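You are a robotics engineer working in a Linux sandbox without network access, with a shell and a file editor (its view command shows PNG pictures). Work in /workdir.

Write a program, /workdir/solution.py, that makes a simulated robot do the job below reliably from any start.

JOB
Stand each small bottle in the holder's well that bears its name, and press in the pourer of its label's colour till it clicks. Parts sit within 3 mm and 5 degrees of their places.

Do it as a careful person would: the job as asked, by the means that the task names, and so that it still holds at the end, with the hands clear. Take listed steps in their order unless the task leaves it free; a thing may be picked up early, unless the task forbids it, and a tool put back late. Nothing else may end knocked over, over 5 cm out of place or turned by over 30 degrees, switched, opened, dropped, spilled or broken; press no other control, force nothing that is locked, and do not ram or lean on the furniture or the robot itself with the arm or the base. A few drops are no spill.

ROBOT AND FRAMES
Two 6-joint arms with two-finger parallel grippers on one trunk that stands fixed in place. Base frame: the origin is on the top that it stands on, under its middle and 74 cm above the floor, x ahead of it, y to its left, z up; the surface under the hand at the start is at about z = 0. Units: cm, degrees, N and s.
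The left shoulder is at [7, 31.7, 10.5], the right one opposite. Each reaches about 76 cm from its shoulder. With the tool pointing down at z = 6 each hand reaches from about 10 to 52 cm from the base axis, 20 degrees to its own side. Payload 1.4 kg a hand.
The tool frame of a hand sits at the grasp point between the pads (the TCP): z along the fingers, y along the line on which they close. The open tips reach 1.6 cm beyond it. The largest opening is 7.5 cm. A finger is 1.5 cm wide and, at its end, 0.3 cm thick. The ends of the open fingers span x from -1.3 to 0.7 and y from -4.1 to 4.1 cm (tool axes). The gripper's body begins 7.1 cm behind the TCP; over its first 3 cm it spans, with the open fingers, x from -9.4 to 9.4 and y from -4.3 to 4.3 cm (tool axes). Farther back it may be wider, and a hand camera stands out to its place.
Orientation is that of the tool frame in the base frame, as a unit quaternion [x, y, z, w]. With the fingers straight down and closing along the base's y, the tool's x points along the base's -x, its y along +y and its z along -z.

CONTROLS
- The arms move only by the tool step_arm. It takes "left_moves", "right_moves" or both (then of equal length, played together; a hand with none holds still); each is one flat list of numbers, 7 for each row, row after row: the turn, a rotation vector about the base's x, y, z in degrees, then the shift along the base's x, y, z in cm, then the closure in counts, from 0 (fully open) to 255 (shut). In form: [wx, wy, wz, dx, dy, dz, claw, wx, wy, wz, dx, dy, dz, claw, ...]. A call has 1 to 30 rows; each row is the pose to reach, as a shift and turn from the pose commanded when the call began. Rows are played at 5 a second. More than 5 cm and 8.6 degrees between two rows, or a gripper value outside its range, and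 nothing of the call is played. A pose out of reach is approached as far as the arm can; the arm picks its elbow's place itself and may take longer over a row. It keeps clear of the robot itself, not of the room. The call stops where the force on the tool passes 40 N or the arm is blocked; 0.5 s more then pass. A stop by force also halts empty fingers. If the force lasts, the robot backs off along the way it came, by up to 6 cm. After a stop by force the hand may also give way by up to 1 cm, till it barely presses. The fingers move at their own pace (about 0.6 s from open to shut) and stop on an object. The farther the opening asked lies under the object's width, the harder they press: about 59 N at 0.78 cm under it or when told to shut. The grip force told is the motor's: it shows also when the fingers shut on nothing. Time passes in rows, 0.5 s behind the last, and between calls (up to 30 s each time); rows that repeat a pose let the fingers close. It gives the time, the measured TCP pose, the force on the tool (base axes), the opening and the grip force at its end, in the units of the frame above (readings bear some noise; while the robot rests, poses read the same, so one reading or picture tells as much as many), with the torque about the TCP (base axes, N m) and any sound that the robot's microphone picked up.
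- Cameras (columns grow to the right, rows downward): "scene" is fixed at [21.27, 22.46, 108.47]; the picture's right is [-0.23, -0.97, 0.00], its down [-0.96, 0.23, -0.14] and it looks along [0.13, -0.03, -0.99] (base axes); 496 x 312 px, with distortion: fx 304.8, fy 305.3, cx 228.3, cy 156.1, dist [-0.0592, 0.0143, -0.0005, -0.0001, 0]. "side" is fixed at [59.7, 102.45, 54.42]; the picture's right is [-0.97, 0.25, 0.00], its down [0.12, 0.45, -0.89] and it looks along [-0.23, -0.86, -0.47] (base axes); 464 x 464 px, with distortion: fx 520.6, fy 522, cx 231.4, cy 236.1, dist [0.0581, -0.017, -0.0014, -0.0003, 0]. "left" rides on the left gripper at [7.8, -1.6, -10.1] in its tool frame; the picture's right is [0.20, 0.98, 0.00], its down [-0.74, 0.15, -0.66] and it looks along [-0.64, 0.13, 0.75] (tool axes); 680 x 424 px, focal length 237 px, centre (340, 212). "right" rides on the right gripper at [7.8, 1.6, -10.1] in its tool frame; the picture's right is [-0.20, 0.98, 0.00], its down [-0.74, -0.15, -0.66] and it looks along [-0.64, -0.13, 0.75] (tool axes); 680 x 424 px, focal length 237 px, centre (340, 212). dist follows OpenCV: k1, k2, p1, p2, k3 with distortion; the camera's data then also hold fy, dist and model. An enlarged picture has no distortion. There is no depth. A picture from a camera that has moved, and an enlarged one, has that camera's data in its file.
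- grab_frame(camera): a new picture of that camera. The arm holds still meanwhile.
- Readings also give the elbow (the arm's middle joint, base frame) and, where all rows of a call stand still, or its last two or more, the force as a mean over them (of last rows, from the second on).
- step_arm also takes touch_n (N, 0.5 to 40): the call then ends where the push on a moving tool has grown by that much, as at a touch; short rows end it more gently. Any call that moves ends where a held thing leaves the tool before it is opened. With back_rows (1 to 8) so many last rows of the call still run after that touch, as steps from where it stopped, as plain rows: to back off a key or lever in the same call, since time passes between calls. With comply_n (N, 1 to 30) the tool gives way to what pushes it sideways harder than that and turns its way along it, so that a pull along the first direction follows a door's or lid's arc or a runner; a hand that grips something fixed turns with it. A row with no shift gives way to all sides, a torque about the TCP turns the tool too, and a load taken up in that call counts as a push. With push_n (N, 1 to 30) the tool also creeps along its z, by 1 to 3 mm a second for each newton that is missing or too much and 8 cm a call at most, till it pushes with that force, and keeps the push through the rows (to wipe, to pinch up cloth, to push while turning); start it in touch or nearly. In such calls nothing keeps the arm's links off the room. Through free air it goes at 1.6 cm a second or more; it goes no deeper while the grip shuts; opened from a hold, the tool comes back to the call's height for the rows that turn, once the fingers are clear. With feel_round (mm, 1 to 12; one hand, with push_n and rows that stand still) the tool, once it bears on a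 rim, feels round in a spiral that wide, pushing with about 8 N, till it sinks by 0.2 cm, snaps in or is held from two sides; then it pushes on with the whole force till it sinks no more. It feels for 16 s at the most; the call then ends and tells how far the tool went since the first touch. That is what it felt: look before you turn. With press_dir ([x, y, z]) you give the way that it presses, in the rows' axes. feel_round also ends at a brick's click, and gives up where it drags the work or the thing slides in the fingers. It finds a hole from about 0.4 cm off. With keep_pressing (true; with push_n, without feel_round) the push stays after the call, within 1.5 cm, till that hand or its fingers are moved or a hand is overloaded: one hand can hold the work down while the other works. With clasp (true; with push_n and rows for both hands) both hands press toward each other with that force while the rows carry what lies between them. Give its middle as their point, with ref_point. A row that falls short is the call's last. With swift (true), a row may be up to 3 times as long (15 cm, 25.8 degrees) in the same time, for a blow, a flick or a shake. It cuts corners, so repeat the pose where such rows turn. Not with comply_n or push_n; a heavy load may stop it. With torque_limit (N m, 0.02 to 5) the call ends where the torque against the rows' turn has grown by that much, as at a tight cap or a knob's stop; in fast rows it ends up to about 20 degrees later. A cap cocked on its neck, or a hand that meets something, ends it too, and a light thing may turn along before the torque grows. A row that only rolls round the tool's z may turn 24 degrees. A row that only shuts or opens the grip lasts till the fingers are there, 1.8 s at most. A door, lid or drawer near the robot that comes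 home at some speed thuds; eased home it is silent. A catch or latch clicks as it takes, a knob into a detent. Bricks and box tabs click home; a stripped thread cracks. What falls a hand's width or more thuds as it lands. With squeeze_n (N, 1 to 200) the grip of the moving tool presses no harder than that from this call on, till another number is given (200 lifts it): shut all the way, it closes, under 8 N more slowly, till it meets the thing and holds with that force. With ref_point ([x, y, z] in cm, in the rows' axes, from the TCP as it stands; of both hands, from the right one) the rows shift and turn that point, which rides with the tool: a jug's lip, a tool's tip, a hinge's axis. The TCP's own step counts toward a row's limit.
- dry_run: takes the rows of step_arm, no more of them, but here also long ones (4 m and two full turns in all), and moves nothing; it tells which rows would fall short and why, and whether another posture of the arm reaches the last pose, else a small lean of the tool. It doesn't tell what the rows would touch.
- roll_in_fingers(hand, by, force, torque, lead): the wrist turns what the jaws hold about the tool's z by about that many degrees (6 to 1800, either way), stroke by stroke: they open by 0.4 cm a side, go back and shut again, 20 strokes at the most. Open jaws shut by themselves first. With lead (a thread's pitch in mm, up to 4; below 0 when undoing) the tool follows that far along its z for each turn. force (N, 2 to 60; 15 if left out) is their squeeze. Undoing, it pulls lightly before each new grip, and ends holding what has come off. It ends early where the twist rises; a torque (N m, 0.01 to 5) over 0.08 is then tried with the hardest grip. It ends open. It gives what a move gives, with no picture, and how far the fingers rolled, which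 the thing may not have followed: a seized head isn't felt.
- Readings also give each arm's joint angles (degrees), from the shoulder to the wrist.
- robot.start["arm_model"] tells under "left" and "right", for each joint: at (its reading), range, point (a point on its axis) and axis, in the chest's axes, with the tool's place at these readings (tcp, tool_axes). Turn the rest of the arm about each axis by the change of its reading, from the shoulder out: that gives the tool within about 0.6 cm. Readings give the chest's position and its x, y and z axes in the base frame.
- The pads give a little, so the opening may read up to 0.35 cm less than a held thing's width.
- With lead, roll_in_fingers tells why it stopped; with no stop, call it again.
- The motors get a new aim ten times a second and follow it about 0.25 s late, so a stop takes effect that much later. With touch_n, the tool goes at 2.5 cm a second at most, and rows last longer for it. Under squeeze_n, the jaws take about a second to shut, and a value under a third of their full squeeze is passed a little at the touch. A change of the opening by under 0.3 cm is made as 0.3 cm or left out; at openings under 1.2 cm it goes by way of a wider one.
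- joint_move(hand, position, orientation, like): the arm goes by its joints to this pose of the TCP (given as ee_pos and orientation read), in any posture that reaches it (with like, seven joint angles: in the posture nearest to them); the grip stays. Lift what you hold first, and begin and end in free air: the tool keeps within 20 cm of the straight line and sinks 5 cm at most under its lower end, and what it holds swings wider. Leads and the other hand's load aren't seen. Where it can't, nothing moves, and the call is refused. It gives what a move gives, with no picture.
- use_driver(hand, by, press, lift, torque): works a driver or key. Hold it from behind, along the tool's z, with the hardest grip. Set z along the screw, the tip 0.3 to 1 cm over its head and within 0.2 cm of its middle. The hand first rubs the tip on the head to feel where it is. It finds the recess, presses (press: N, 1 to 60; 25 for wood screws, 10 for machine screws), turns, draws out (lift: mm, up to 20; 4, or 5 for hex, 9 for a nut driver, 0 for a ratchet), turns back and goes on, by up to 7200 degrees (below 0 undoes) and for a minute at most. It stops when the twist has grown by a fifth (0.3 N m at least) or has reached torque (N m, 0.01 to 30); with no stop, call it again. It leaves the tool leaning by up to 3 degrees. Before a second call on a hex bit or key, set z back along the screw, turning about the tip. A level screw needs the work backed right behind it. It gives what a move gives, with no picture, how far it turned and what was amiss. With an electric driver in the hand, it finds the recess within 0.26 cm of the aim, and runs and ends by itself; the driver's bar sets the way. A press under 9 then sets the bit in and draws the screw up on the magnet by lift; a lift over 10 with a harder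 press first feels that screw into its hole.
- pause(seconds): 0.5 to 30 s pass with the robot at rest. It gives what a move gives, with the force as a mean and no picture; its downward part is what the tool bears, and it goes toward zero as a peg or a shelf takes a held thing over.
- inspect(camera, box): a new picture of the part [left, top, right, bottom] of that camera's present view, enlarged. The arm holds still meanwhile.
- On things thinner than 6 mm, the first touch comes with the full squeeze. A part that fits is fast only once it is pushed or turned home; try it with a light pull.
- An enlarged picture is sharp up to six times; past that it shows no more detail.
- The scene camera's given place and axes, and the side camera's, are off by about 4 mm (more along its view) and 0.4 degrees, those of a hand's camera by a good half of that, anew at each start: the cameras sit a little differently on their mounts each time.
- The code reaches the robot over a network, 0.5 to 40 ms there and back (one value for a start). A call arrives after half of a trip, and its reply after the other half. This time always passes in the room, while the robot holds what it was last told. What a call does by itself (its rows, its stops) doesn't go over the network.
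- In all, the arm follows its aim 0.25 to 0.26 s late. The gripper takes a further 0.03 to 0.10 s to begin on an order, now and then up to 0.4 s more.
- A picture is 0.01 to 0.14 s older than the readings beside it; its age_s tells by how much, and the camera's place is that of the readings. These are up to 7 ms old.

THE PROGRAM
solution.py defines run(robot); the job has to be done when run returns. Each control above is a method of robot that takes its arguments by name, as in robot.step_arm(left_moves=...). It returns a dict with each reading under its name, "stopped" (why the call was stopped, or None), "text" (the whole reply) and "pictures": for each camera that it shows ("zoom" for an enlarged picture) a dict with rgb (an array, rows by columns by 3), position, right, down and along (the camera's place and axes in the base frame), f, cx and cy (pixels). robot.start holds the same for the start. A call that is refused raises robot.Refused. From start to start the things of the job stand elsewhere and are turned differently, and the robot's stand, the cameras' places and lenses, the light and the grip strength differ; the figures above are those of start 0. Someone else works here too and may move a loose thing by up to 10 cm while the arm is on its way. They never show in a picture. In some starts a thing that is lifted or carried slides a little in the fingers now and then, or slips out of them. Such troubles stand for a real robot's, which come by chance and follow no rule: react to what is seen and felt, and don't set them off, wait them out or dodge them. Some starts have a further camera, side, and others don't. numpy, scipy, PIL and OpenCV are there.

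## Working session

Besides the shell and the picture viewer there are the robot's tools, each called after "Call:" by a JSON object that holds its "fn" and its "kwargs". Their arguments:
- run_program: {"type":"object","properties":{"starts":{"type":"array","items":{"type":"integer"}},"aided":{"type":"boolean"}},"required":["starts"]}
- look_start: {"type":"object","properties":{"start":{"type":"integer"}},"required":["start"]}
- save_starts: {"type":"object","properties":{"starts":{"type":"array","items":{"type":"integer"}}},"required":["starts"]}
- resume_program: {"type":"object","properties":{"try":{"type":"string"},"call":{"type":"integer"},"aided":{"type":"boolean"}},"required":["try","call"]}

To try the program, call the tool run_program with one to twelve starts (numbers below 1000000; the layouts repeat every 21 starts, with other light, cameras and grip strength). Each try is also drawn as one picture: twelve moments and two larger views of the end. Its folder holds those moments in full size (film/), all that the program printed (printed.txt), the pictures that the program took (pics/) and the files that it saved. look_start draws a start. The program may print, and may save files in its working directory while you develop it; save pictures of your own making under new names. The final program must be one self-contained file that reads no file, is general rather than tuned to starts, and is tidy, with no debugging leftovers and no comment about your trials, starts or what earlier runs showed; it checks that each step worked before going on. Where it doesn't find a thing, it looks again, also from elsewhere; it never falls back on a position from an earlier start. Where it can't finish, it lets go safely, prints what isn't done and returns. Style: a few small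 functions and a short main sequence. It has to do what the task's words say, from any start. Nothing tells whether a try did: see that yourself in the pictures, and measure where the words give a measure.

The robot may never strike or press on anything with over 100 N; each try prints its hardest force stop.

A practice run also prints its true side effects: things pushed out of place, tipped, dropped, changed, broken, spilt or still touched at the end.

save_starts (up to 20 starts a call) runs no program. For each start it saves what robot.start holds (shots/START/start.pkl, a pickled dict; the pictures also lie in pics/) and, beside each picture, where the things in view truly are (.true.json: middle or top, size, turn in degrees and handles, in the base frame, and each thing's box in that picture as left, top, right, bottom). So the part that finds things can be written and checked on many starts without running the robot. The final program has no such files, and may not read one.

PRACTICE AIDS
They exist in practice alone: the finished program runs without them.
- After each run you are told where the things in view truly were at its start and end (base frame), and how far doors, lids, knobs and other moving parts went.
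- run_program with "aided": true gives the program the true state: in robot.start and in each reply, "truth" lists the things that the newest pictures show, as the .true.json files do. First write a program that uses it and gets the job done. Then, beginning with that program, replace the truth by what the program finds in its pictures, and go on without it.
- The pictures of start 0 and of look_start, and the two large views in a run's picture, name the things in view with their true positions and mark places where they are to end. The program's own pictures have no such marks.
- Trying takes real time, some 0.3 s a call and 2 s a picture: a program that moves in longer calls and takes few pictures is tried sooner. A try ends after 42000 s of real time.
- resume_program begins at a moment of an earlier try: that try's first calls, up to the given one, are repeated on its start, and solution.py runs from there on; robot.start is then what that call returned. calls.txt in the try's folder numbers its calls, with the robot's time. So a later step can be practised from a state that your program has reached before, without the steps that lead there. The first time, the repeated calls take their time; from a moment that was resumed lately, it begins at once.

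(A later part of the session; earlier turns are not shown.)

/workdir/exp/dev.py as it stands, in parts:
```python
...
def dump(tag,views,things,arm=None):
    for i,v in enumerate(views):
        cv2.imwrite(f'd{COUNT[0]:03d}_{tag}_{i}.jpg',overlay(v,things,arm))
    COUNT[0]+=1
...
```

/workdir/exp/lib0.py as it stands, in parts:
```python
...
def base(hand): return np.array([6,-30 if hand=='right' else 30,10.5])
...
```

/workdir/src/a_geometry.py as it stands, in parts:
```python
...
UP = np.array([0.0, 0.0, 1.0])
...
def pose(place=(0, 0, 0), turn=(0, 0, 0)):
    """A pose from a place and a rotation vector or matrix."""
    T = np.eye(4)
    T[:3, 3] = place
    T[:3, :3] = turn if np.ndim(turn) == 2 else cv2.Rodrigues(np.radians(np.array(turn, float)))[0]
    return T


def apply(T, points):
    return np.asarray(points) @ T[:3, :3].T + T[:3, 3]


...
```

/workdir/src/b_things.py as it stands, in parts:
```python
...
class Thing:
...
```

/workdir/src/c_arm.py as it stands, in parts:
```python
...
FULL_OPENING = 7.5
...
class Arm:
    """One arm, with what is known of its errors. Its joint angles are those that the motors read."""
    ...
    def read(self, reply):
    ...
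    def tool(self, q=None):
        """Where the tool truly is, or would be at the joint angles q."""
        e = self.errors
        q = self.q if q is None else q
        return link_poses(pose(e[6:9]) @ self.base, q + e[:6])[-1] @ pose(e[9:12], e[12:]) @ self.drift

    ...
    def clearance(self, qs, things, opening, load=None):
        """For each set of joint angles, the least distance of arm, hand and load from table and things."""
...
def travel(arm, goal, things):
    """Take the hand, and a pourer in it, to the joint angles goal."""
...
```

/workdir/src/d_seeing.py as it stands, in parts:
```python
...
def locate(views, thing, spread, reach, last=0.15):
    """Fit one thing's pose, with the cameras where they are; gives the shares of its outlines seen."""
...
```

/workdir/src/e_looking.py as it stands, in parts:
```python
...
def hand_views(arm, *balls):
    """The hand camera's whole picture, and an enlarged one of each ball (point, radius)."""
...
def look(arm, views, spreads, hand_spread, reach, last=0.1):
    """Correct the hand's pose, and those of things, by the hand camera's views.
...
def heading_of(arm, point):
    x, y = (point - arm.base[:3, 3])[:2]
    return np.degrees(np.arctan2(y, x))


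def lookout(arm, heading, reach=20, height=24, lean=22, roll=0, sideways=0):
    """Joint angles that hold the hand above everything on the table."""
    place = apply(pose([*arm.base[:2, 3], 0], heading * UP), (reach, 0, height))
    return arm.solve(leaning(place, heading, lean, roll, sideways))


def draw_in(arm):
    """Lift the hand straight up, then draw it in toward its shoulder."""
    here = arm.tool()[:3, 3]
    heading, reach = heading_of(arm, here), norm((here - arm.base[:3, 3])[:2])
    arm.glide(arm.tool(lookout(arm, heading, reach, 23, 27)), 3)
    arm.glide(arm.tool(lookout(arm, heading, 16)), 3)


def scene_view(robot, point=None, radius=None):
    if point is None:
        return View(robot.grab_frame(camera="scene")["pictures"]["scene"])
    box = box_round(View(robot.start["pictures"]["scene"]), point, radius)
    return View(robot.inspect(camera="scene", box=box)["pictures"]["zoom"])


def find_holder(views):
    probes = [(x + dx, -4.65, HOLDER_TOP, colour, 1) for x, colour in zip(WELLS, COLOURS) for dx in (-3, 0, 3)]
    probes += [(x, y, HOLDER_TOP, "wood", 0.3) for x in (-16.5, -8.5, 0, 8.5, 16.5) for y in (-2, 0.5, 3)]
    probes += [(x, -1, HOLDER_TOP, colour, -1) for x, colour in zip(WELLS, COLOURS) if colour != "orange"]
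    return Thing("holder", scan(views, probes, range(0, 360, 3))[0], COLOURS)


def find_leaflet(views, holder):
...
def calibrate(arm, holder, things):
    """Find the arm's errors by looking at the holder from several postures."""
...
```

```bash
cd /workdir; cat src/d_seeing.py src/e_looking.py
```

```text
# ---------------------------------------------------------------- seeing

HUES = {  # hue, its tolerance, and the saturations between which the shade comes in
    "blue": (221, 25, 0.2, 0.4), "green": (115, 38, 0.15, 0.35), "red": (358, 9, 0.35, 0.55),
    "orange": (23, 7, 0.42, 0.68), "wood": (34, 8, 0.15, 0.3)}


def likeness(rgb, shade):
    """How well each pixel shows a shade, from 0 to 1."""
    h, s, v = cv2.split(cv2.cvtColor(rgb, cv2.COLOR_RGB2HSV))
    if shade == "dark":
        return ramp(v, 0.55, 0.15) * ramp(s * v, 0.12, 0.05)
    if shade == "paper":
        return ramp(v, 0.4, 0.75) * ramp(s, 0.4, 0.25)
    hue, width, pale, full = HUES[shade]
    like = ramp(np.abs((h - hue + 180) % 360 - 180), width + 7, width) * ramp(s, pale, full) * ramp(v, 0.04, 0.1)
    return like * np.minimum(1.6 * v, 1 + v / 2) if shade == "wood" else like


class View:
    """A picture with its camera."""

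    def __init__(self, picture):
        self.rgb = picture["rgb"].astype(np.float32) / 255
        self.size = np.array(self.rgb.shape[1::-1])
        axes = np.array([picture["right"], picture["down"], picture["along"]]).T
        self.pose = pose(picture["position"], Rotation.from_matrix(axes).as_matrix())
        self.f = np.array([picture["f"], picture.get("fy", picture["f"])])
        self.centre = np.array([picture["cx"], picture["cy"]]) - 0.5
        self.bend = picture.get("dist", (0, 0))
        self.on_hand, self.blurred = False, {}

    def pixels(self, local):
        """Pixels of points that are given in the camera's frame."""
        xy = local[..., :2] / np.maximum(local[..., 2:], 0.01)
        r2 = np.minimum((xy ** 2).sum(-1, keepdims=True), 2)
        return self.centre + self.f * xy * (1 + self.bend[0] * r2 + self.bend[1] * r2 ** 2)

    def project(self, points):
        return self.pixels(apply(inv(self.pose), points))

    def holds(self, uv, margin=0):
        return ((uv >= margin) & (uv <= self.size - 1 - margin)).all(-1)

    def sample(self, uv, blur):
        if blur not in self.blurred:
            self.blurred[blur] = cv2.GaussianBlur(self.rgb, (0, 0), blur)
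        return cv2.remap(self.blurred[blur], uv.astype(np.float32), None, cv2.INTER_LINEAR,
                         borderMode=cv2.BORDER_REPLICATE)


def find_edges(view, corners, shade, sign, reach):
    """Seek a patch's edge within reach cm of its outline; corners are in the camera's frame.

    Gives a function from the corners to the edge's misses, and a weight for each miss.
    """
    uv = view.pixels(corners)
    if corners[:, 2].min() < 1 or (uv.max(0) < 0).any() or (uv.min(0) > view.size).any():
        return None
    a = cv2.convexHull(uv.astype(np.float32), returnPoints=False).ravel()
    b = np.roll(a, -1)
    run = np.cumsum(norm(uv[b] - uv[a], axis=1) + 1e-6)
    marks = np.arange(2, run[-1], max(4, run[-1] / 120))
    k = np.searchsorted(run, marks)
    a, b = a[k], b[k]
    back = ((run[k] - marks) / (norm(uv[b] - uv[a], axis=1) + 1e-6))[:, None]
    keep = view.holds(uv[a] * back + uv[b] * (1 - back), 4)
    if not keep.any():
        return None
    a, b, back = a[keep], b[keep], back[keep]
    spots, outward = uv[a] * back + uv[b] * (1 - back), sign * unit(uv[b] - uv[a])[:, ::-1] * [1, -1]
    span = reach * view.f[0] / corners[:, 2].mean()
    step = max(1, round(span / 10))
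    half = max(2, int(span / step))
    rgb = view.sample(spots[:, None] + step * np.arange(-half - 3, half + 4)[:, None] * outward[:, None], 0.7 * step)
    like = likeness(rgb, shade)
    contrast = norm(rgb[:, 4:-2] - rgb[:, 2:-4], axis=2) / (norm(rgb[:, 3:-3], axis=2) + 0.15)
    score = contrast * np.clip((like[:, :-6] + like[:, 1:-5] - like[:, 5:-1] - like[:, 6:]) / 2, 0, 1)
    best = np.clip((score * np.exp(-0.7 * np.linspace(-1, 1, 2 * half + 1) ** 2)).argmax(1), 1, 2 * half - 1)
    low, peak, high = (contrast[range(len(best)), best + i] for i in (-1, 0, 1))
    shift = best - half + np.clip((high - low) / np.maximum(4 * peak - 2 * low - 2 * high, 1e-6), -1, 1)
    found = (spots * outward).sum(1) + step * shift

    def misses(moved):
        uv = view.pixels(moved)
        return (((uv[a] * back + uv[b] * (1 - back)) * outward).sum(1) - found) / max(0.6, span / 6)

    return misses, ramp(score[range(len(best)), best], 0.01, 0.05)


def fit_outlines(views, things, arrange, spread, reaches):
    """Fit unknowns x, expected within spread of zero, to the things' outlines in the views.

    arrange(x) gives the cameras' poses and the things' poses. Returns x, its covariance and, for each view
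    and thing, the share of each patch's outline that was seen where it belongs.
    """
    spread = np.array(spread, float)
    patches = [outlines(thing) for thing in things]
    keys = [(v, t, p) for v in range(len(views)) for t in range(len(things)) for p in range(len(patches[t]))]

    def corners(x, wanted):
        cameras, poses = arrange(x)
        seen_from = [[inv(C) @ T for T in poses] for C in cameras]
        return [apply(seen_from[v][t], patches[t][p][0]) for v, t, p in wanted]

    x, firmness = np.zeros(len(spread)), np.diag(spread ** -2)
    shares = [np.zeros((len(views), len(p))) for p in patches]
    for reach in reaches:
        edges = {(v, t, p): find_edges(views[v], c, *patches[t][p][1:], reach)
                 for (v, t, p), c in zip(keys, corners(x, keys))}
        edges = {key: edge for key, edge in edges.items() if edge}
        if not edges:
            return x, inv(firmness), shares
        tried = np.array([np.concatenate([misses(c) for (misses, _), c in zip(edges.values(), corners(x + d, edges))])
                          for d in np.r_[np.zeros((1, len(x))), 1e-3 * np.eye(len(x))]])
        miss, slope = tried[0], (tried[1:] - tried[0]).T / 1e-3
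        trust, step = np.concatenate([weight for _, weight in edges.values()]), np.zeros(len(x))
        for width in (6, 4, 3, 2, 1.5, 1.5):
            weight = 0.25 * trust / (1 + ((miss + slope @ step) / width) ** 2) ** 2
            firmness = slope.T @ (slope * weight[:, None]) + np.diag(spread ** -2)
            step = -np.linalg.solve(firmness, slope.T @ (weight * miss) + x / spread ** 2)
        x = x + step
    hits = np.split(trust * (np.abs(miss + slope @ step) < 2.5), np.cumsum([len(w) for _, w in edges.values()]))
    for (v, t, p), hit in zip(edges, hits):
        shares[t][v, p] = hit.sum() / max(len(hit), 12)
    return x, inv(firmness), shares


def narrowing(reach, last):
    return np.r_[reach, np.geomspace(reach, last, 6), last]


def locate(views, thing, spread, reach, last=0.15):
    """Fit one thing's pose, with the cameras where they are; gives the shares of its outlines seen."""
    first = thing.pose
    x, _, shares = fit_outlines(views, [thing], lambda x: ([v.pose for v in views], [nudged(first, x)]),
                                spread, narrowing(reach, last))
    thing.pose = nudged(first, x)
    return shares[0]


GRID = np.stack(np.meshgrid(np.arange(-20, 100.0), np.arange(-90, 90.0), [0.0], indexing="ij"), -1)[:, :, 0]


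def scan(views, probes, yaws):
    """The pose on the table at which probes (x, y, z, shades, weight) score best, and that score."""
    maps = {}
    for z, shades in {probe[2:4] for probe in probes}:
        spots = [view.project(GRID + z * UP) for view in views]
        maps[z, shades] = np.max([likeness(view.sample(uv, 1.0), shade) * view.holds(uv)
                                  for view, uv in zip(views, spots) for shade in shades.split()], 0)
    best = (-np.inf, None)
    for yaw in yaws:
        turn = pose(turn=yaw * UP)
        score = sum(weight * np.roll(maps[z, shades], -np.rint(apply(turn, (x, y, 0))[:2]).astype(int), (0, 1))
                    for x, y, z, shades, weight in probes)
        if score.max() > best[0]:
            best = (score.max(), pose(GRID.reshape(-1, 3)[score.argmax()]) @ turn)
    return best[1], best[0] / sum(probe[4] for probe in probes if probe[4] > 0)


def box_round(view, point, radius):
    """The box in a whole picture that holds a ball, moved in from the picture's borders."""
    local = apply(inv(view.pose), point)
    half = np.clip(radius * view.f[0] * norm(local) / local[2] ** 2 / view.size[1], 1 / 12, 0.49) * view.size
    middle = np.clip(view.pixels(local), half, view.size - half)
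    return [int(b) for b in (*(middle - half), *(middle + half))]


def hand_views(arm, *balls):
    """The hand camera's whole picture, and an enlarged one of each ball (point, radius)."""
    views = [View(arm.robot.grab_frame(camera=arm.hand)["pictures"][arm.hand])]
    views[0].pose = arm.tool() @ arm.lens
    for point, radius in balls:
        box = box_round(views[0], point, radius)
        views.append(View(arm.robot.inspect(camera=arm.hand, box=box)["pictures"]["zoom"]))
        views[-1].pose = views[0].pose
    return views


def look(arm, views, spreads, hand_spread, reach, last=0.1):
    """Correct the hand's pose, and those of things, by the hand camera's views.

    spreads tells for each thing how far it may be off (None: not at all); for the load, in its own axes.
    Gives the shares of each thing's outlines that were seen, and the covariance of the hand's pose.
    """
    things, tool = list(spreads), arm.tool()
    first = {thing: thing.pose for thing in things}
    loose = [thing for thing in things if spreads[thing] is not None]

    def changed(x):
        poses = dict(first)
        for thing, change in zip(loose, x[6:].reshape(-1, 6)):
            held = thing is arm.load
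            poses[thing] = first[thing] @ about(thing, change) if held else nudged(first[thing], change)
        return poses

    def arrange(x):
        hand = nudged(tool, x[:6])
        return [hand @ arm.lens] * len(views), [hand @ T if t is arm.load else T for t, T in changed(x).items()]

    spread = np.concatenate([np.repeat(hand_spread, 3)] + [spreads[thing] for thing in loose])
    x, covariance, shares = fit_outlines(views, things, arrange, spread, narrowing(reach, last))
    for thing, T in changed(x).items():
        thing.pose = T
    arm.drift = arm.drift @ inv(tool) @ nudged(tool, x[:6])
    for view in views:
        view.pose = arm.tool() @ arm.lens
    return dict(zip(things, shares)), covariance[:6, :6]


def about(thing, change):
    """A change in a thing's own axes that turns it about its middle."""
    middle = pose((COLLAR if thing.kind == "pourer" else 7) * UP)
    return middle @ pose(change[:3], change[3:]) @ inv(middle)


def leaning(place, heading, lean, roll=0, sideways=0):
    """A tool pose whose fingers point down, swung toward a heading by lean."""
    return (pose(place, heading * UP) @ pose(turn=(0, -lean, 0)) @ pose(turn=(sideways, 0, 0))
            @ pose(turn=roll * UP) @ pose(turn=(0, 180, 0)))


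def heading_of(arm, point):
    x, y = (point - arm.base[:3, 3])[:2]
    return np.degrees(np.arctan2(y, x))


def lookout(arm, heading, reach=20, height=24, lean=22, roll=0, sideways=0):
    """Joint angles that hold the hand above everything on the table."""
    place = apply(pose([*arm.base[:2, 3], 0], heading * UP), (reach, 0, height))
    return arm.solve(leaning(place, heading, lean, roll, sideways))


def draw_in(arm):
    """Lift the hand straight up, then draw it in toward its shoulder."""
    here = arm.tool()[:3, 3]
    heading, reach = heading_of(arm, here), norm((here - arm.base[:3, 3])[:2])
    arm.glide(arm.tool(lookout(arm, heading, reach, 23, 27)), 3)
    arm.glide(arm.tool(lookout(arm, heading, 16)), 3)


def scene_view(robot, point=None, radius=None):
    if point is None:
        return View(robot.grab_frame(camera="scene")["pictures"]["scene"])
    box = box_round(View(robot.start["pictures"]["scene"]), point, radius)
    return View(robot.inspect(camera="scene", box=box)["pictures"]["zoom"])


def find_holder(views):
    probes = [(x + dx, -4.65, HOLDER_TOP, colour, 1) for x, colour in zip(WELLS, COLOURS) for dx in (-3, 0, 3)]
    probes += [(x, y, HOLDER_TOP, "wood", 0.3) for x in (-16.5, -8.5, 0, 8.5, 16.5) for y in (-2, 0.5, 3)]
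    probes += [(x, -1, HOLDER_TOP, colour, -1) for x, colour in zip(WELLS, COLOURS) if colour != "orange"]
    return Thing("holder", scan(views, probes, range(0, 360, 3))[0], COLOURS)


def find_leaflet(views, holder):
    heights = [(15.1 * share, 26.5 * share) for share in (0.06, 0.3, 0.6)]
    probes = [(x, y, z, "paper", 1) for x in (-19.5, -10, 0, 10, 19.5) for y, z in heights]
    probes += [(x, y, z, "paper", -1) for x in (-22.5, 22.5) for y, z in heights]
    probes += [(x, -1.5, 0, "paper", -1) for x in (-19.5, -10, 0, 10, 19.5)]
    facing = np.degrees(np.arctan2(holder.pose[1, 0], holder.pose[0, 0]))
    leaflet = Thing("leaflet", scan(views, probes, facing + np.arange(-45, 46, 3))[0])
    locate(views, leaflet, (2, 2, 0.3, 0.3, 0.3, 4), 2, 0.4)
    return leaflet


def calibrate(arm, holder, things):
    """Find the arm's errors by looking at the holder from several postures."""
    middle = holder.pose[:3, 3]
    heading, reach = heading_of(arm, middle), norm((middle - arm.base[:3, 3])[:2])
    sightings = []
    for turn, nearer, lean, roll, sideways in ((0, 12, 20, 0, 0), (20, 4, 25, -80, 0), (15, 10, 20, -30, -30),
                                               (0, 16, 45, 0, 0), (-15, 10, 20, 30, 30), (-20, 4, 25, 80, 0)):
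        goal = lookout(arm, heading + turn, max(reach - nearer, 16), 22, lean, roll, sideways)
        if arm.clearance(goal[None], things, FULL_OPENING)[0] < 3:
            continue
        travel(arm, goal, things)
        views = hand_views(arm)
        look(arm, views, {holder: None}, (1.5, 4), 3, 0.5)
        shares, covariance = look(arm, views, {holder: None}, (1.5, 4), 0.6, 0.2)
        if shares[holder].sum() > 3:
            firmness = np.linalg.cholesky(inv(covariance + np.diag(np.repeat([0.05, 0.15], 3) ** 2))).T
            sightings.append((arm.q, arm.tool(), firmness))
        arm.drift = np.eye(4)
        spread = np.repeat([2.5, 2.5, 0.8, 0.25, 0.3], 3)

        def misses(x):
            arm.errors = x * spread
            return np.concatenate([x] + [firm @ gap(arm.tool(q), seen) for q, seen, firm in sightings])

        arm.errors = least_squares(misses, np.zeros(15), loss="soft_l1", f_scale=3).x * spread
    print("calib", len(sightings), arm.errors, np.array([gap(arm.tool(q), seen) for q, seen, firm in sightings]))
```

```bash
cd /workdir; cat exp/dev.py exp/e4.py tools/util.py tools/build.sh tools/mont.py
```

```text
# ---- dev helpers
import time, pickle, os
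np.set_printoptions(precision=2,suppress=True,linewidth=170)
NAMES=dict(zip(('spiced','peach','basil','cacao'),COLOURS))
COUNT=[0]
def overlay(view,things,arm=None,k=1):
    im=cv2.resize((view.rgb[...,::-1]**.75*255).astype(np.uint8),None,fx=k,fy=k)
    for t in things:
        T=arm.tool()@t.pose if arm is not None and t is arm.load else t.pose
        for X,s,sg in outlines(t):
            L=apply(inv(view.pose)@T,X)
            if L[:,2].min()<1: continue
            h=cv2.convexHull(((view.pixels(L)+.5)*k-.5).astype(np.float32))[:,0]
            for a,b in zip(h,np.roll(h,-1,0)):
                if np.abs(a).max()<5000 and np.abs(b).max()<5000:
                    for u in np.arange(0,1,6/max(norm(b-a),6)): cv2.circle(im,tuple(np.rint(a+u*(b-a)).astype(int)),0,(0,255,255),-1)
    return im
def dump(tag,views,things,arm=None):
    for i,v in enumerate(views):
        cv2.imwrite(f'd{COUNT[0]:03d}_{tag}_{i}.jpg',overlay(v,things,arm))
    COUNT[0]+=1
def true_things(reply):
    out={}
    for t in reply['truth']:
        n=t['name'].split()
        if n[-1]=='bottle': out['bottle',NAMES[n[0]]]=t
        elif n[-1]=='pourer': out['pourer',n[0]]=t
        else: out[n[-1],None]=t
    return out
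def tell(arm,tag):
    r=arm.reply
    extra={k:v for k,v in r.items() if not k.startswith(('left_','right_','chest')) and k not in('text','pictures','truth','t','stopped') and 'allow' not in k}
    print(f'{tag:14s} t={r["t"]} tool',arm.tool()[:3,3],'aim-q',arm.aim-arm.q,'F',arm.force,'open',arm.opening,extra or '')
def setup(robot):
    arms=[Arm(robot,h) for h in ('left','right')]
    for a in arms: draw_in(a)
    v=[scene_view(robot)];holder=find_holder(v);leaflet=find_leaflet(v,holder)
    arm,idle=sorted(arms,key=lambda a:norm(a.base[:2,3]-holder.pose[:2,3]))
    things=[holder,leaflet,Thing('pole',pose()),Thing('arm',pose([*idle.base[:2,3],0],idle.q[0]*UP))]
    travel(arm,lookout(arm,heading_of(arm,holder.pose[:3,3])-arm.side*75),things)
    vs=[scene_view(robot,apply(holder.pose,(x,-1,3)),9) for x in (-8,8)]
    locate(vs,holder,(2,2,1,.01,.01,4),1.5,.3);print(locate(vs,holder,(2,2,1,.01,.01,4),.3,.12),holder.pose[:3,3]);dump('holder',vs,[holder])
    holder.pose[2,3]=0
    calibrate(arm,holder,things)
    return arm,holder,things
def truth(robot,key): return true_things(robot.grab_frame(camera='scene')).get(key)
def run(robot):
    arm,holder,things=setup(robot)
    T=true_things(robot.start)
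    B={c:Thing('bottle',pose([*T['bottle',c]['centre'][:2],0]),c) for c in COLOURS}
    things+=list(B.values())
    for c,h,lean,back in (('blue',11.1,20,4),('orange',6.8,15,8)):
        b=B[c];G=lambda:leaning(apply(b.pose,(0,0,h)),heading_of(arm,b.pose[:3,3]),lean)
        travel(arm,arm.solve(G()@pose((0,0,-back))),things)
        vs=hand_views(arm,(apply(b.pose,(0,0,6)),7))
        print(look(arm,vs,{holder:None,b:(1.5,1.5,.01,.01,.01,.01)},(.3,.5),1.5)[0][b],b.pose[:3,3],gap(np.eye(4),arm.drift));dump('bottle',vs,[holder,b])
        arm.glide(G());arm.settle(G(),.2);tell(arm,'at grasp');print(gap(arm.tool(),G()))
        arm.grip(0);tell(arm,'shut')
        b.pose=inv(arm.tool())@b.pose;b.pose[1,3]=0;arm.load=b;rest=[t for t in things if t is not b]
        arm.glide(raised(arm.tool(),5));tell(arm,'lifted');print(true_things(robot.grab_frame(camera='right')).get(('bottle',c)))
        W=holder.pose@pose((WELLS[COLOURS.index(c)],0,0));hd=heading_of(arm,W[:3,3])
        arm.glide(leaning(W[:3,3]+(h+5)*UP,hd,lean),2);tell(arm,'above')
        for z in (4.6,3.9,3.9):
            vs=hand_views(arm,(apply(arm.tool()@b.pose,(0,0,5)),7))
            sh,cov=look(arm,vs,{holder:None,b:(.3,.3,.3,3,3,.01)},(.4,.8),.8);print(sh[b],sh[holder].sum(),np.sqrt(np.diag(cov)),gap(np.eye(4),arm.drift));dump('held',vs,[holder,b],arm)
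            now=arm.tool()@b.pose;print('bottle at',now[:3,3],now[:3,2],'well',W[:3,3],true_things(robot.grab_frame(camera='right')).get(('bottle',c)))
            goal=pose(W[:3,3]+z*UP,Rotation.align_vectors([UP],[now[:3,2]])[0].as_matrix()@now[:3,:3])@inv(b.pose)
            arm.settle(goal,.08);tell(arm,'settled');print(gap(arm.tool(),goal))
        for dz in (.5,1,1.5,2,2.5,3,3.3):
            arm.settle(raised(goal,-dz),.1,1);tell(arm,f'down {dz}')
        arm.grip(7.5);b.pose=pose(W[:3,3]+UP);arm.load=None;tell(arm,'open')
        arm.glide(arm.tool()@pose((0,0,-back)));print(true_things(robot.grab_frame(camera='right')).get(('bottle',c)))
    pickle.dump((arm.errors,arm.lag,arm.lens,arm.aim,holder.pose,things[1].pose,things[3].pose,{c:B[c].pose for c in B}),open('state.pkl','wb'))
    print(repr((arm.errors.tolist(),arm.aim.tolist())))
import pickle,sys,cv2,glob,json
sys.path.insert(0,'/workdir/tools');sys.path.insert(0,'/workdir/exp')
from mont import mont
import numpy as np
np.set_printoptions(precision=2,suppress=True,linewidth=170)
def loadpic(f):
    p=json.load(open(f[:-4]+'.json'));p={k:(np.array(v) if isinstance(v,list) else v) for k,v in p.items()}
    p['rgb']=cv2.imread(f)[...,::-1].copy();return p
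def pix(p,X):
    d=np.array(X,float)-p['position'];x=(d@p['right'])/(d@p['along']);y=(d@p['down'])/(d@p['along'])
    if 'dist' in p:
        r2=x*x+y*y;k=1+p['dist'][0]*r2+p['dist'][1]*r2*r2;x,y=x*k,y*k
    return p['cx']+p['f']*x,p['cy']+p.get('fy',p['f'])*y,d@p['along']
def rect(p,o,ex,ey,xr,yr,s):
    xs=np.arange(xr[0],xr[1],1/s);ys=np.arange(yr[1],yr[0],-1/s)
    X=np.array(o)+xs[None,:,None]*np.array(ex)+ys[:,None,None]*np.array(ey)
    u,v,_=pix(p,X);im=cv2.remap(p['rgb'][...,::-1].copy(),(u-.5).astype('f'),(v-.5).astype('f'),cv2.INTER_CUBIC)
    im=(255*(im/255)**.7).astype(np.uint8)
    for x in range(int(xr[0]),int(xr[1])+1):
        for y in range(int(yr[0]),int(yr[1])+1): cv2.circle(im,(int((x-xr[0])*s),int((yr[1]-y)*s)),1 if x%5 or y%5 else 3,(255,255,0),-1)
    return im
#!/bin/bash
# build.sh [extra files...]  -> solution.py
cd /workdir; cat src/*.py "$@" > solution.py; python3 -m py_compile solution.py && wc -l solution.py
import sys,cv2,numpy as np
def mont(files,out,cols,scale=1.0,labels=None):
    ims=[cv2.imread(f) if isinstance(f,str) else f for f in files]
    ims=[cv2.resize(i,None,fx=scale,fy=scale,interpolation=cv2.INTER_CUBIC if scale>1 else cv2.INTER_AREA) for i in ims]
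    H=max(i.shape[0] for i in ims);W=max(i.shape[1] for i in ims)
    rows=(len(ims)+cols-1)//cols
    M=np.zeros((rows*H,cols*W,3),np.uint8)
    for k,i in enumerate(ims):
        r,c=divmod(k,cols);M[r*H:r*H+i.shape[0],c*W:c*W+i.shape[1]]=i
        t=labels[k] if labels else (files[k] if isinstance(files[k],str) else str(k))
        cv2.putText(M,t[-34:],(c*W+3,r*H+14),0,0.45,(0,255,255),1)
    cv2.imwrite(out,M)
if __name__=='__main__':
    mont(sys.argv[4:],sys.argv[1],int(sys.argv[2]),float(sys.argv[3]))
```

View /workdir/runs/007_start15/film.png

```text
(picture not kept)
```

```bash
cd /workdir; ls runs/007_start15 | head -50; tail -5 runs/007_start15/calls.txt; python3 - <<'E'
import pickle,json,glob,numpy as np
for s in range(0,42):
    try: fs=glob.glob(f'shots/{s}/pics/*scene.true.json')
    except: continue
    if not fs or s>=21 and s not in (28,): continue
    t=json.load(open(fs[0]))
    t=t if isinstance(t,list) else t.get('things',t)
    o=[]
    for x in t:
        n=x['name']
        if 'pourer' in n and 'block' not in n: o.append(f"{n[0]}{np.round(x['centre']).astype(int).tolist()}".replace(' ','')+f"y{x.get('yaw',x.get('turn'))}t{x.get('tilt','')}")
        if 'holder' in n: o.append('H'+str(np.round(x.get('centre',x.get('top'))[:2]).astype(int).tolist())+str(x.get('yaw',x.get('turn'))))
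    print(s,*o)
print(t[0])
E
```

```text
calls.txt
d000_holder_0.jpg
d000_holder_1.jpg
d001_bottle_0.jpg
d001_bottle_1.jpg
d002_held_0.jpg
d002_held_1.jpg
d003_held_0.jpg
d003_held_1.jpg
d004_held_0.jpg
d004_held_1.jpg
d005_bottle_0.jpg
d005_bottle_1.jpg
d006_held_0.jpg
d006_held_1.jpg
d007_held_0.jpg
d007_held_1.jpg
d008_held_0.jpg
d008_held_1.jpg
film
film.png
pics
printed.txt
solution.py
state.pkl
92 96.7 s step_arm
93 97.6 s step_arm
94 100.1 s step_arm
95 102.9 s step_arm
96 102.9 s grab_frame
0 b[47,20,2]y143.0t90 o[58,45,2]y96.0t90 g[54,42,1]y-153.0t90 r[45,26,2]y-15.0t90
1 b[42,-20,5]y15.0t0 o[34,1,2]y157.0t90 g[54,-48,2]y-156.0t90 r[34,-45,2]y95.0t90
2 b[20,22,2]y86.0t90 o[38,41,2]y-124.0t90 g[24,12,2]y103.0t90 r[30,-5,2]y-144.0t90
3 b[45,-13,2]y3.0t90 o[15,-6,2]y110.0t90 g[47,-28,2]y-37.0t90 r[16,-25,2]y122.0t90
5 b[45,-10,2]y174.0t90 o[54,-15,2]y-162.0t90 g[33,-34,2]y-149.0t90 r[38,0,2]y-140.0t90
6 b[29,-44,2]y28.0t90 o[43,-12,2]y25.0t90 g[15,-16,2]y14.0t90 r[30,-8,3]y-38.0t70
8 b[13,-22,2]y-129.0t90 o[43,-17,2]y-161.0t90 g[16,-40,2]y-139.0t90 r[32,-7,2]y10.0t90
9 b[49,-39,2]y-24.0t90 o[25,3,2]y-127.0t90 g[37,-7,2]y35.0t90 r[18,-37,2]y163.0t90
10 b[39,-16,5]y89.0t0 o[33,0,2]y-163.0t90 g[26,-13,2]y38.0t90 r[44,-38,2]y125.0t90
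11 b[46,-8,2]y92.0t90 o[36,-41,2]y-155.0t90 g[25,-32,2]y160.0t90 r[19,-9,2]y5.0t90
12 b[36,-12,5]y163.0t0 o[48,-16,2]y31.0t90 g[50,-30,2]y130.0t90 r[11,-8,2]y128.0t90
13 b[42,-13,2]y-101.0t90 o[14,-10,2]y44.0t90 g[35,-39,2]y-170.0t90 r[25,9,2]y-47.0t90
14 b[39,-2,2]y41.0t90 o[37,-25,2]y-146.0t90 g[61,-30,2]y141.0t90 r[48,-13,2]y62.0t90
15 b[51,-15,2]y-99.0t90 o[14,2,2]y-179.0t90 g[16,-22,2]y44.0t90 r[38,-1,2]y-162.0t90
16 b[46,-6,2]y-20.0t90 o[19,10,2]y113.0t90 g[32,-27,5]y-147.0t0 r[39,-15,3]y47.0t70
17 b[39,-48,2]y-151.0t90 o[40,-22,5]y-79.0t0 g[35,-7,2]y153.0t90 r[33,-17,5]y163.0t0
18 b[48,8,2]y-170.0t90 o[28,37,2]y160.0t90 g[28,16,2]y109.0t90 r[38,1,2]y-177.0t90
19 b[52,-54,2]y24.0t90 o[39,-50,2]y-112.0t90 g[22,4,2]y112.0t90 r[17,-18,2]y-68.0t90
28 b[42,-31,2]y-84.0t90 o[29,-17,2]y-146.0t90 g[34,0,2]y-175.0t90 r[20,-29,2]y-117.0t90
{'name': 'spiced rum bottle', 'centre': [12.1, 15.8, 5.9], 'size': [5.4, 5.4, 11.8], 'yaw': -7.0, 'tilt': 0, 'foot_top_z': [0.0, 11.8], 'box': [292, 243, 315, 262]}
```

```bash
cd /workdir; ls v | head -80; ls runs
```

```text
a.png
b.png
cal.pkl
003_start0
004_start15
005_start15
006_start15
007_start15
```

```bash
cd /workdir; ls runs/003_start0/pics runs/004_start15/pics | head -120; cat runs/003_start0/solution.py | head -60
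```

```text
runs/003_start0/pics:
000_left.json
000_left.png
000_right.json
000_right.png
000_scene.json
000_scene.png
000_side.json
000_side.png
001_zoom.json
001_zoom.png
002_zoom.json
002_zoom.png
003_zoom.json
003_zoom.png
004_zoom.json
004_zoom.png
005_zoom.json
005_zoom.png
006_zoom.json
006_zoom.png
007_zoom.json
007_zoom.png
008_zoom.json
008_zoom.png
009_zoom.json
009_zoom.png
010_zoom.json
010_zoom.png
011_zoom.json
011_zoom.png

runs/004_start15/pics:
000_left.json
000_left.png
000_right.json
000_right.png
000_scene.json
000_scene.png
000_side.json
000_side.png
import numpy as np, cv2, time
def run(robot):
    print([a for a in dir(robot) if not a.startswith('_')])
    print(robot.start.get('truth'))
    for cam,box in [('side',[0,100,230,310]),('side',[0,120,115,230]),('side',[100,105,215,220]),('side',[20,200,135,310]),('side',[110,170,225,285]),
                    ('side',[110,335,195,405]),('side',[170,200,340,345]),('side',[330,280,410,380]),('scene',[160,120,280,230]),('scene',[130,95,180,145]),('scene',[185,110,235,155])]:
        t=time.time()
        r=robot.inspect(camera=cam,box=box)
        p=r['pictures']['zoom']
        print(time.time()-t,{k:(v if k!='rgb' else v.shape) for k,v in p.items()}, list(r.keys()), r['text'])
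```

View /workdir/runs/003_start0/pics/001_zoom.png

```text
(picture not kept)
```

View /workdir/start0/pics/000_side.png

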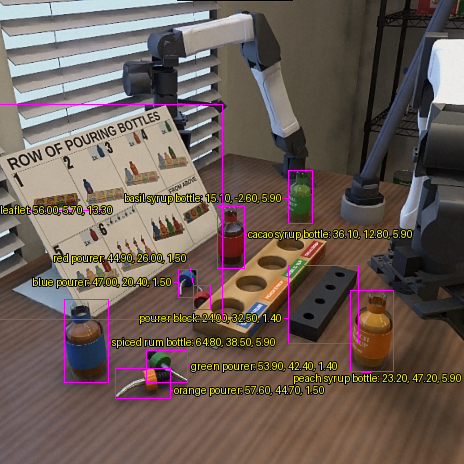

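```bash
cd /workdir; cat > exp/t5.py <<'E'
import pickle,json,glob,numpy as np
for s in list(range(0,20))+[28]:
    fs=glob.glob(f'shots/{s}/pics/*.true.json')
    if not fs: continue
    T={x['name']:x for f in fs for x in json.load(open(f))}
    st=pickle.load(open(f'shots/{s}/start.pkl','rb'))
    H=np.array([v for k,v in T.items() if 'holder' in k][0]['centre'][:2])
    bs=[np.array(st['chest position'][:2])+st['arm_model'][h]['point'][0][:2] for h in('left','right')]
    b=min(bs,key=lambda b:np.linalg.norm(b-H));h0=np.degrees(np.arctan2(*(H-b)[::-1]));side=1 if b[1]<0 else -1
    def pol(p):
        d=np.array(p[:2])-b;return f"({side*(np.degrees(np.arctan2(d[1],d[0]))-h0):.0f},{np.linalg.norm(d):.0f})"
    hy=[v for k,v in T.items() if 'holder' in k][0]['yaw']
    print(s,'h0',round(h0),'r',round(np.linalg.norm(H-b)),'face',round((hy+90-h0+90)%180-90),'B',*[pol(v['centre']) for k,v in T.items() if k.endswith('bottle')],'P',*[pol(v['centre']) for k,v in T.items() if k.endswith('pourer')],'K',*[pol(v['centre']) for k,v in T.items() if k.endswith('block')])
E
python3 - < exp/t5.py
```

```text
Traceback (most recent call last):
  File "<stdin>", line 5, in <module>
TypeError: string indices must be integers, not 'str'
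```

```bash
cd /workdir; sed -i "s/for x in json.load(open(f))/for x in json.load(open(f))['things']/" exp/t5.py; python3 - < exp/t5.py
```

```text
Traceback (most recent call last):
  File "<stdin>", line 7, in <module>
IndexError: list index out of range
```

```bash
cd /workdir; sed -i "s/    st=pickle.load/    if not any('holder' in k for k in T): print(s,list(T));continue\n    st=pickle.load/" exp/t5.py; python3 - < exp/t5.py
```

```text
0 ['spiced rum bottle', 'peach syrup bottle', 'basil syrup bottle', 'cacao syrup bottle', 'blue pourer', 'orange pourer', 'green pourer', 'red pourer', 'pourer block', 'leaflet']
1 ['spiced rum bottle', 'peach syrup bottle', 'basil syrup bottle', 'cacao syrup bottle', 'blue pourer', 'orange pourer', 'green pourer', 'red pourer', 'pourer block', 'leaflet']
2 ['spiced rum bottle', 'peach syrup bottle', 'basil syrup bottle', 'cacao syrup bottle', 'blue pourer', 'orange pourer', 'green pourer', 'red pourer', 'pourer block', 'leaflet']
3 ['spiced rum bottle', 'peach syrup bottle', 'basil syrup bottle', 'cacao syrup bottle', 'blue pourer', 'orange pourer', 'green pourer', 'red pourer', 'pourer block', 'leaflet']
5 ['spiced rum bottle', 'peach syrup bottle', 'basil syrup bottle', 'cacao syrup bottle', 'blue pourer', 'orange pourer', 'green pourer', 'red pourer', 'pourer block', 'leaflet']
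6 ['spiced rum bottle', 'peach syrup bottle', 'basil syrup bottle', 'cacao syrup bottle', 'blue pourer', 'orange pourer', 'green pourer', 'red pourer', 'pourer block', 'leaflet']
8 ['spiced rum bottle', 'peach syrup bottle', 'basil syrup bottle', 'cacao syrup bottle', 'blue pourer', 'orange pourer', 'green pourer', 'red pourer', 'pourer block', 'leaflet']
9 ['spiced rum bottle', 'peach syrup bottle', 'basil syrup bottle', 'cacao syrup bottle', 'blue pourer', 'orange pourer', 'green pourer', 'red pourer', 'pourer block', 'leaflet']
10 ['spiced rum bottle', 'peach syrup bottle', 'basil syrup bottle', 'cacao syrup bottle', 'blue pourer', 'orange pourer', 'green pourer', 'red pourer', 'pourer block', 'leaflet']
11 ['spiced rum bottle', 'peach syrup bottle', 'basil syrup bottle', 'cacao syrup bottle', 'blue pourer', 'orange pourer', 'green pourer', 'red pourer', 'pourer block', 'leaflet']
12 ['spiced rum bottle', 'peach syrup bottle', 'basil syrup bottle', 'cacao syrup bottle', 'blue pourer', 'orange pourer', 'green pourer', 'red pourer', 'pourer block', 'leaflet']
13 ['spiced rum bottle', 'peach syrup bottle', 'basil syrup bottle', 'cacao syrup bottle', 'blue pourer', 'orange pourer', 'green pourer', 'red pourer', 'pourer block', 'leaflet']
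14 ['spiced rum bottle', 'peach syrup bottle', 'basil syrup bottle', 'cacao syrup bottle', 'blue pourer', 'orange pourer', 'green pourer', 'red pourer', 'pourer block', 'leaflet']
15 ['spiced rum bottle', 'peach syrup bottle', 'basil syrup bottle', 'cacao syrup bottle', 'blue pourer', 'orange pourer', 'green pourer', 'red pourer', 'pourer block', 'leaflet']
16 ['spiced rum bottle', 'peach syrup bottle', 'basil syrup bottle', 'cacao syrup bottle', 'blue pourer', 'orange pourer', 'green pourer', 'red pourer', 'pourer block', 'leaflet']
17 ['spiced rum bottle', 'peach syrup bottle', 'basil syrup bottle', 'cacao syrup bottle', 'blue pourer', 'orange pourer', 'green pourer', 'red pourer', 'leaflet', 'pourer block']
18 ['spiced rum bottle', 'peach syrup bottle', 'basil syrup bottle', 'cacao syrup bottle', 'blue pourer', 'orange pourer', 'green pourer', 'red pourer', 'pourer block', 'leaflet']
19 ['spiced rum bottle', 'peach syrup bottle', 'basil syrup bottle', 'cacao syrup bottle', 'blue pourer', 'orange pourer', 'green pourer', 'red pourer', 'pourer block', 'leaflet']
28 ['spiced rum bottle', 'peach syrup bottle', 'basil syrup bottle', 'cacao syrup bottle', 'blue pourer', 'orange pourer', 'green pourer', 'red pourer', 'pourer block', 'leaflet']
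```

```bash
cd /workdir; python3 - <<'E'
import re
s=open('exp/t5.py').read()
s=s.replace("    if not any('holder' in k for k in T): print(s,list(T));continue\n","    K=T['pourer block'];n=np.array([-np.sin(np.radians(K['yaw'])),np.cos(np.radians(K['yaw']))]);n*=np.sign(n@(np.array(T['leaflet']['centre'][:2])-K['centre'][:2]));T['holder']=dict(centre=K['centre'][:2]+12.4*n,yaw=K['yaw'])\n")
open('exp/t5.py','w').write(s)
E
python3 - < exp/t5.py
```

```text
0 h0 -13 r 27 face -32 B (-21,59) (-58,24) (61,34) (17,35) P (-0,42) (-29,54) (-28,49) (-7,39) K (-21,18)
1 h0 21 r 36 face 24 B (43,47) (59,37) (3,50) (-47,42) P (-6,38) (26,42) (-41,52) (-50,32) K (-11,25)
2 h0 -21 r 36 face -24 B (-20,60) (-33,58) (13,44) (-38,22) P (9,16) (-41,34) (23,25) (34,42) K (-11,25)
3 h0 43 r 34 face 1 B (43,42) (19,49) (-46,27) (-3,46) P (-19,42) (27,25) (-40,41) (-17,11) K (-0,21)
5 h0 21 r 36 face 24 B (49,38) (39,46) (-37,57) (-32,47) P (6,44) (-4,51) (-29,27) (22,44) K (-11,26)
6 h0 21 r 36 face 24 B (17,42) (-27,15) (-26,56) (-39,53) P (-53,27) (5,41) (36,16) (22,32) K (-11,25)
8 h0 18 r 32 face 27 B (42,45) (53,24) (-6,46) (-21,53) P (31,11) (2,39) (-63,14) (24,35) K (-15,22)
9 h0 26 r 30 face 19 B (51,19) (56,35) (-70,32) (-14,44) P (-39,44) (33,38) (10,38) (-56,14) K (-12,19)
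10 h0 29 r 35 face 16 B (43,46) (15,13) (-20,58) (-14,50) P (-6,36) (20,41) (11,26) (-41,39) K (-8,23)
11 h0 21 r 36 face 24 B (53,45) (26,43) (-8,53) (-40,57) P (7,46) (-41,32) (-27,19) (37,25) K (-11,26)
12 h0 37 r 34 face 8 B (43,34) (28,50) (15,45) (-41,27) P (-6,35) (-19,44) (-38,44) (40,23) K (-4,21)
13 h0 36 r 29 face 9 B (41,42) (10,40) (-38,52) (-68,13) P (-11,40) (31,22) (-53,30) (28,43) K (-7,17)
14 h0 21 r 36 face 24 B (50,36) (34,26) (-46,20) (-39,57) P (19,43) (-12,31) (-21,55) (1,46) K (-11,26)
15 h0 21 r 36 face 24 B (33,44) (35,20) (-32,37) (-41,49) P (-3,47) (54,33) (19,12) (21,43) K (-11,25)
16 h0 27 r 33 face 36 B (25,44) (52,20) (-6,49) (-35,43) P (5,46) (45,42) (-21,27) (-3,36) K (-17,24)
17 h0 18 r 32 face 27 B (46,32) (-41,13) (-1,45) (-30,52) P (-46,37) (-5,34) (21,37) (7,30) K (-15,22)
18 h0 -21 r 36 face -24 B (-21,67) (-31,41) (41,39) (49,30) P (6,47) (-39,24) (12,26) (21,44) K (-11,25)
19 h0 21 r 36 face 24 B (41,47) (28,45) (15,43) (-9,66) P (-49,52) (-52,39) (44,37) (28,17) K (-11,25)
28 h0 37 r 34 face 8 B (45,46) (23,47) (-48,50) (-16,50) P (-38,36) (-8,26) (10,41) (-33,14) K (-4,21)
```

```bash
cd /workdir; python3 - <<'E'
s=open('src/e_looking.py').read()
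s=s[:s.index('    print("calib"')]
s+='''

def survey(arm, holder, things):
    """Views of the whole work area: from the hand all round, and from above while the arm is aside."""
    heading, views = heading_of(arm, holder.pose[:3, 3]), []
    for turn, reach, roll in ((-15, 30, -80), (-40, 22, 0), (-60, 30, 80), (0, 22, 0), (60, 30, -80), (40, 22, 0),
                              (15, 30, 80)):
        goals = [lookout(arm, heading + turn, r, 24, 24, roll) for r in (reach, reach - 5, reach - 10)]
        free = arm.clearance(np.array(goals), things, FULL_OPENING) > 3
        if not free.any():
            continue
        travel(arm, goals[free.argmax()], things)
        views += hand_views(arm)
        look(arm, views[-1:], {holder: None}, (0.2, 0.4), 0.8, 0.25)
        arm.drift = np.eye(4)
        if abs(turn) == 60:
            opposite = pose([*arm.base[:2, 3], 0], (heading - turn / 2) * UP)
            views += [scene_view(arm.robot, apply(opposite, (r, 0, 0)), 19) for r in (22, 48)]
    return views
'''
s=s.replace("    views[0].pose = arm.tool() @ arm.lens\n    for point","    views[0].pose = arm.tool() @ arm.lens\n    for point")
open('src/e_looking.py','w').write(s)
E
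cat > exp/setup.py <<'E'
def setup(robot):
    arms=[Arm(robot,h) for h in ('left','right')]
    for a in arms: draw_in(a)
    v=[scene_view(robot)];holder=find_holder(v);leaflet=find_leaflet(v,holder)
    arm,idle=sorted(arms,key=lambda a:norm(a.base[:2,3]-holder.pose[:2,3]))
    things=[holder,leaflet,Thing('pole',pose()),Thing('arm',pose([*idle.base[:2,3],0],idle.q[0]*UP))]
    travel(arm,lookout(arm,heading_of(arm,holder.pose[:3,3])-arm.side*75),things)
    vs=[scene_view(robot,apply(holder.pose,(x,-1,3)),9) for x in (-8,8)]
    locate(vs,holder,(2,2,1,.01,.01,4),1.5,.3);sh=locate(vs,holder,(2,2,1,.01,.01,4),.3,.12);print('holder',round(sh.sum(),1),holder.pose[:3,3])
    holder.pose[2,3]=0
    calibrate(arm,holder,things)
    return arm,holder,things
def freeze(views):
    return [dict(v.__dict__,rgb=(v.rgb*255+.5).astype(np.uint8),blurred={}) for v in views]
E
cat > exp/e5.py <<'E'
def run(robot):
    arm,holder,things=setup(robot)
    views=survey(arm,holder,things)
    print(arm.hand,len(views),arm.errors[:6])
    pickle.dump(dict(views=freeze(views),things=[(t.kind,t.pose,t.colour) for t in things],base=arm.base,errors=arm.errors,lens=arm.lens,lag=arm.lag,aim=arm.aim,hand=arm.hand),open('survey.pkl','wb'))
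E
tools/build.sh exp/dev.py exp/setup.py exp/e5.py
```

```text
721 solution.py
```

Call:
{"fn": "run_program", "kwargs": {"starts": [0,1,6,16]}}

```text
start 0: the program ran to its end; ended at 50 s after 34 calls; force stops 0; side effects: none; picture: runs/008_start0/film.png
truly, at the start (base frame, cm): spiced rum bottle middle [64.8, 38.5, 5.9], turned -44.0 degrees; peach syrup bottle middle [23.2, 47.2, 5.9], turned 101.0 degrees; basil syrup bottle middle [15.1, -2.6, 5.9], turned 103.0 degrees; cacao syrup bottle middle [36.1, 12.8, 5.9], turned -69.0 degrees; blue pourer middle [47.0, 20.4, 1.5], turned 143.0 degrees; orange pourer middle [57.6, 44.7, 1.5], turned 96.0 degrees; green pourer middle [53.9, 42.4, 1.4], turned -153.0 degrees; red pourer middle [44.9, 26.0, 1.5], turned -15.0 degrees; pourer block middle [24.0, 32.5, 1.4], turned -135.0 degrees; leaflet middle [56.0, 5.7, 13.3], turned -138.0 degrees
truly, at the end (base frame, cm): spiced rum bottle middle [64.8, 38.5, 5.9], turned -44.0 degrees; peach syrup bottle middle [23.2, 47.2, 5.9], turned 101.0 degrees; basil syrup bottle middle [15.1, -2.6, 5.9], turned 103.0 degrees; cacao syrup bottle middle [36.1, 12.8, 5.9], turned -69.0 degrees; blue pourer middle [47.0, 20.4, 1.5], turned 143.0 degrees; orange pourer middle [57.6, 44.7, 1.5], turned 96.0 degrees; green pourer middle [53.9, 42.4, 1.4], turned -153.0 degrees; red pourer middle [44.9, 26.0, 1.5], turned -15.0 degrees; pourer block middle [24.0, 32.5, 1.4], turned -135.0 degrees; leaflet middle [56.0, 5.7, 13.3], turned -138.0 degrees
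holder 13.7 [32.67 23.18 -0.02]
left 11 [ 0.63  0.4   0.07  0.91  0.21 -0.59]

start 1: the program ran to its end; ended at 56 s after 38 calls; force stops 0; side effects: none; picture: runs/008_start1/film.png
truly, at the start (base frame, cm): spiced rum bottle middle [26.5, 12.8, 5.9], turned 95.0 degrees; peach syrup bottle middle [12.1, 6.2, 5.9], turned -68.0 degrees; basil syrup bottle middle [51.5, -9.6, 5.9], turned 152.0 degrees; cacao syrup bottle middle [43.7, -48.4, 5.9], turned 134.0 degrees; blue pourer middle [42.3, -20.3, 5.0], turned 15.0 degrees; orange pourer middle [33.9, 0.8, 1.5], turned 157.0 degrees; green pourer middle [54.5, -47.6, 1.5], turned -156.0 degrees; red pourer middle [34.0, -45.0, 1.5], turned 95.0 degrees; pourer block middle [31.1, -25.5, 1.4], turned -45.0 degrees; leaflet middle [64.2, 0.0, 13.3], turned -43.0 degrees
truly, at the end (base frame, cm): spiced rum bottle middle [26.5, 12.8, 5.9], turned 95.0 degrees; peach syrup bottle middle [12.1, 6.2, 5.9], turned -68.0 degrees; basil syrup bottle middle [51.5, -9.6, 5.9], turned 152.0 degrees; cacao syrup bottle middle [43.7, -48.4, 5.9], turned 134.0 degrees; blue pourer middle [42.3, -20.3, 5.0], turned 15.0 degrees; orange pourer middle [33.9, 0.8, 1.5], turned 157.0 degrees; green pourer middle [54.5, -47.6, 1.5], turned -156.0 degrees; red pourer middle [34.0, -45.0, 1.5], turned 95.0 degrees; pourer block middle [31.1, -25.5, 1.4], turned -45.0 degrees; leaflet middle [64.2, 0.0, 13.3], turned -43.0 degrees
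holder 14.9 [ 39.85 -17.02  -0.24]
right 11 [-0.31 -0.02 -0.11  0.38  0.21  0.62]

start 6: the program ran to its end; ended at 50 s after 34 calls; force stops 0; side effects: none; picture: runs/008_start6/film.png
truly, at the start (base frame, cm): spiced rum bottle middle [38.4, -3.9, 5.9], turned -27.0 degrees; peach syrup bottle middle [21.1, -31.4, 5.9], turned 154.0 degrees; basil syrup bottle middle [61.9, -34.4, 5.9], turned -52.0 degrees; cacao syrup bottle middle [56.6, -46.0, 5.9], turned -107.0 degrees; blue pourer middle [28.7, -44.0, 1.5], turned 28.0 degrees; orange pourer middle [43.3, -11.8, 1.5], turned 25.0 degrees; green pourer middle [14.7, -16.5, 1.5], turned 14.0 degrees; red pourer middle [29.5, -7.6, 3.1], turned -38.0 degrees; pourer block middle [31.1, -25.5, 1.4], turned -45.0 degrees; leaflet middle [55.4, 9.1, 13.3], turned -51.0 degrees
truly, at the end (base frame, cm): spiced rum bottle middle [38.4, -3.9, 5.9], turned -27.0 degrees; peach syrup bottle middle [21.1, -31.4, 5.9], turned 154.0 degrees; basil syrup bottle middle [61.9, -34.4, 5.9], turned -52.0 degrees; cacao syrup bottle middle [56.6, -46.0, 5.9], turned -107.0 degrees; blue pourer middle [28.7, -44.0, 1.5], turned 28.0 degrees; orange pourer middle [43.3, -11.8, 1.5], turned 25.0 degrees; green pourer middle [14.7, -16.5, 1.5], turned 14.0 degrees; red pourer middle [29.5, -7.6, 3.1], turned -38.0 degrees; pourer block middle [31.1, -25.5, 1.4], turned -45.0 degrees; leaflet middle [55.4, 9.1, 13.3], turned -51.0 degrees
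holder 14.4 [ 39.65 -16.45   0.93]
right 11 [-0.28 -0.09 -1.27 -1.78  2.23 -0.29]

start 16: the program ran to its end; ended at 54 s after 38 calls; force stops 0; side effects: none; picture: runs/008_start16/film.png
truly, at the start (base frame, cm): spiced rum bottle middle [32.5, 4.7, 5.9], turned 33.0 degrees; peach syrup bottle middle [9.7, -10.0, 5.9], turned -39.0 degrees; basil syrup bottle middle [51.6, -12.0, 5.9], turned 25.0 degrees; cacao syrup bottle middle [48.2, -35.7, 5.9], turned -74.0 degrees; blue pourer middle [45.5, -5.6, 1.5], turned -20.0 degrees; orange pourer middle [18.9, 10.0, 1.5], turned 113.0 degrees; green pourer middle [32.4, -27.0, 4.8], turned -147.0 degrees; red pourer middle [38.6, -15.1, 3.0], turned 47.0 degrees; pourer block middle [30.1, -25.8, 1.4], turned -27.0 degrees; leaflet middle [53.8, 11.1, 13.3], turned -42.0 degrees
truly, at the end (base frame, cm): spiced rum bottle middle [32.5, 4.7, 5.9], turned 33.0 degrees; peach syrup bottle middle [9.7, -10.0, 5.9], turned -39.0 degrees; basil syrup bottle middle [51.6, -12.0, 5.9], turned 25.0 degrees; cacao syrup bottle middle [48.2, -35.7, 5.9], turned -74.0 degrees; blue pourer middle [45.5, -5.6, 1.5], turned -20.0 degrees; orange pourer middle [18.9, 10.0, 1.5], turned 113.0 degrees; green pourer middle [32.4, -27.0, 4.8], turned -147.0 degrees; red pourer middle [38.6, -15.1, 3.0], turned 47.0 degrees; pourer block middle [30.1, -25.8, 1.4], turned -27.0 degrees; leaflet middle [53.8, 11.1, 13.3], turned -42.0 degrees
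holder 14.9 [ 36.62 -13.14   0.75]
right 11 [-0.41  0.6  -0.47  1.75 -1.66  0.96]
```

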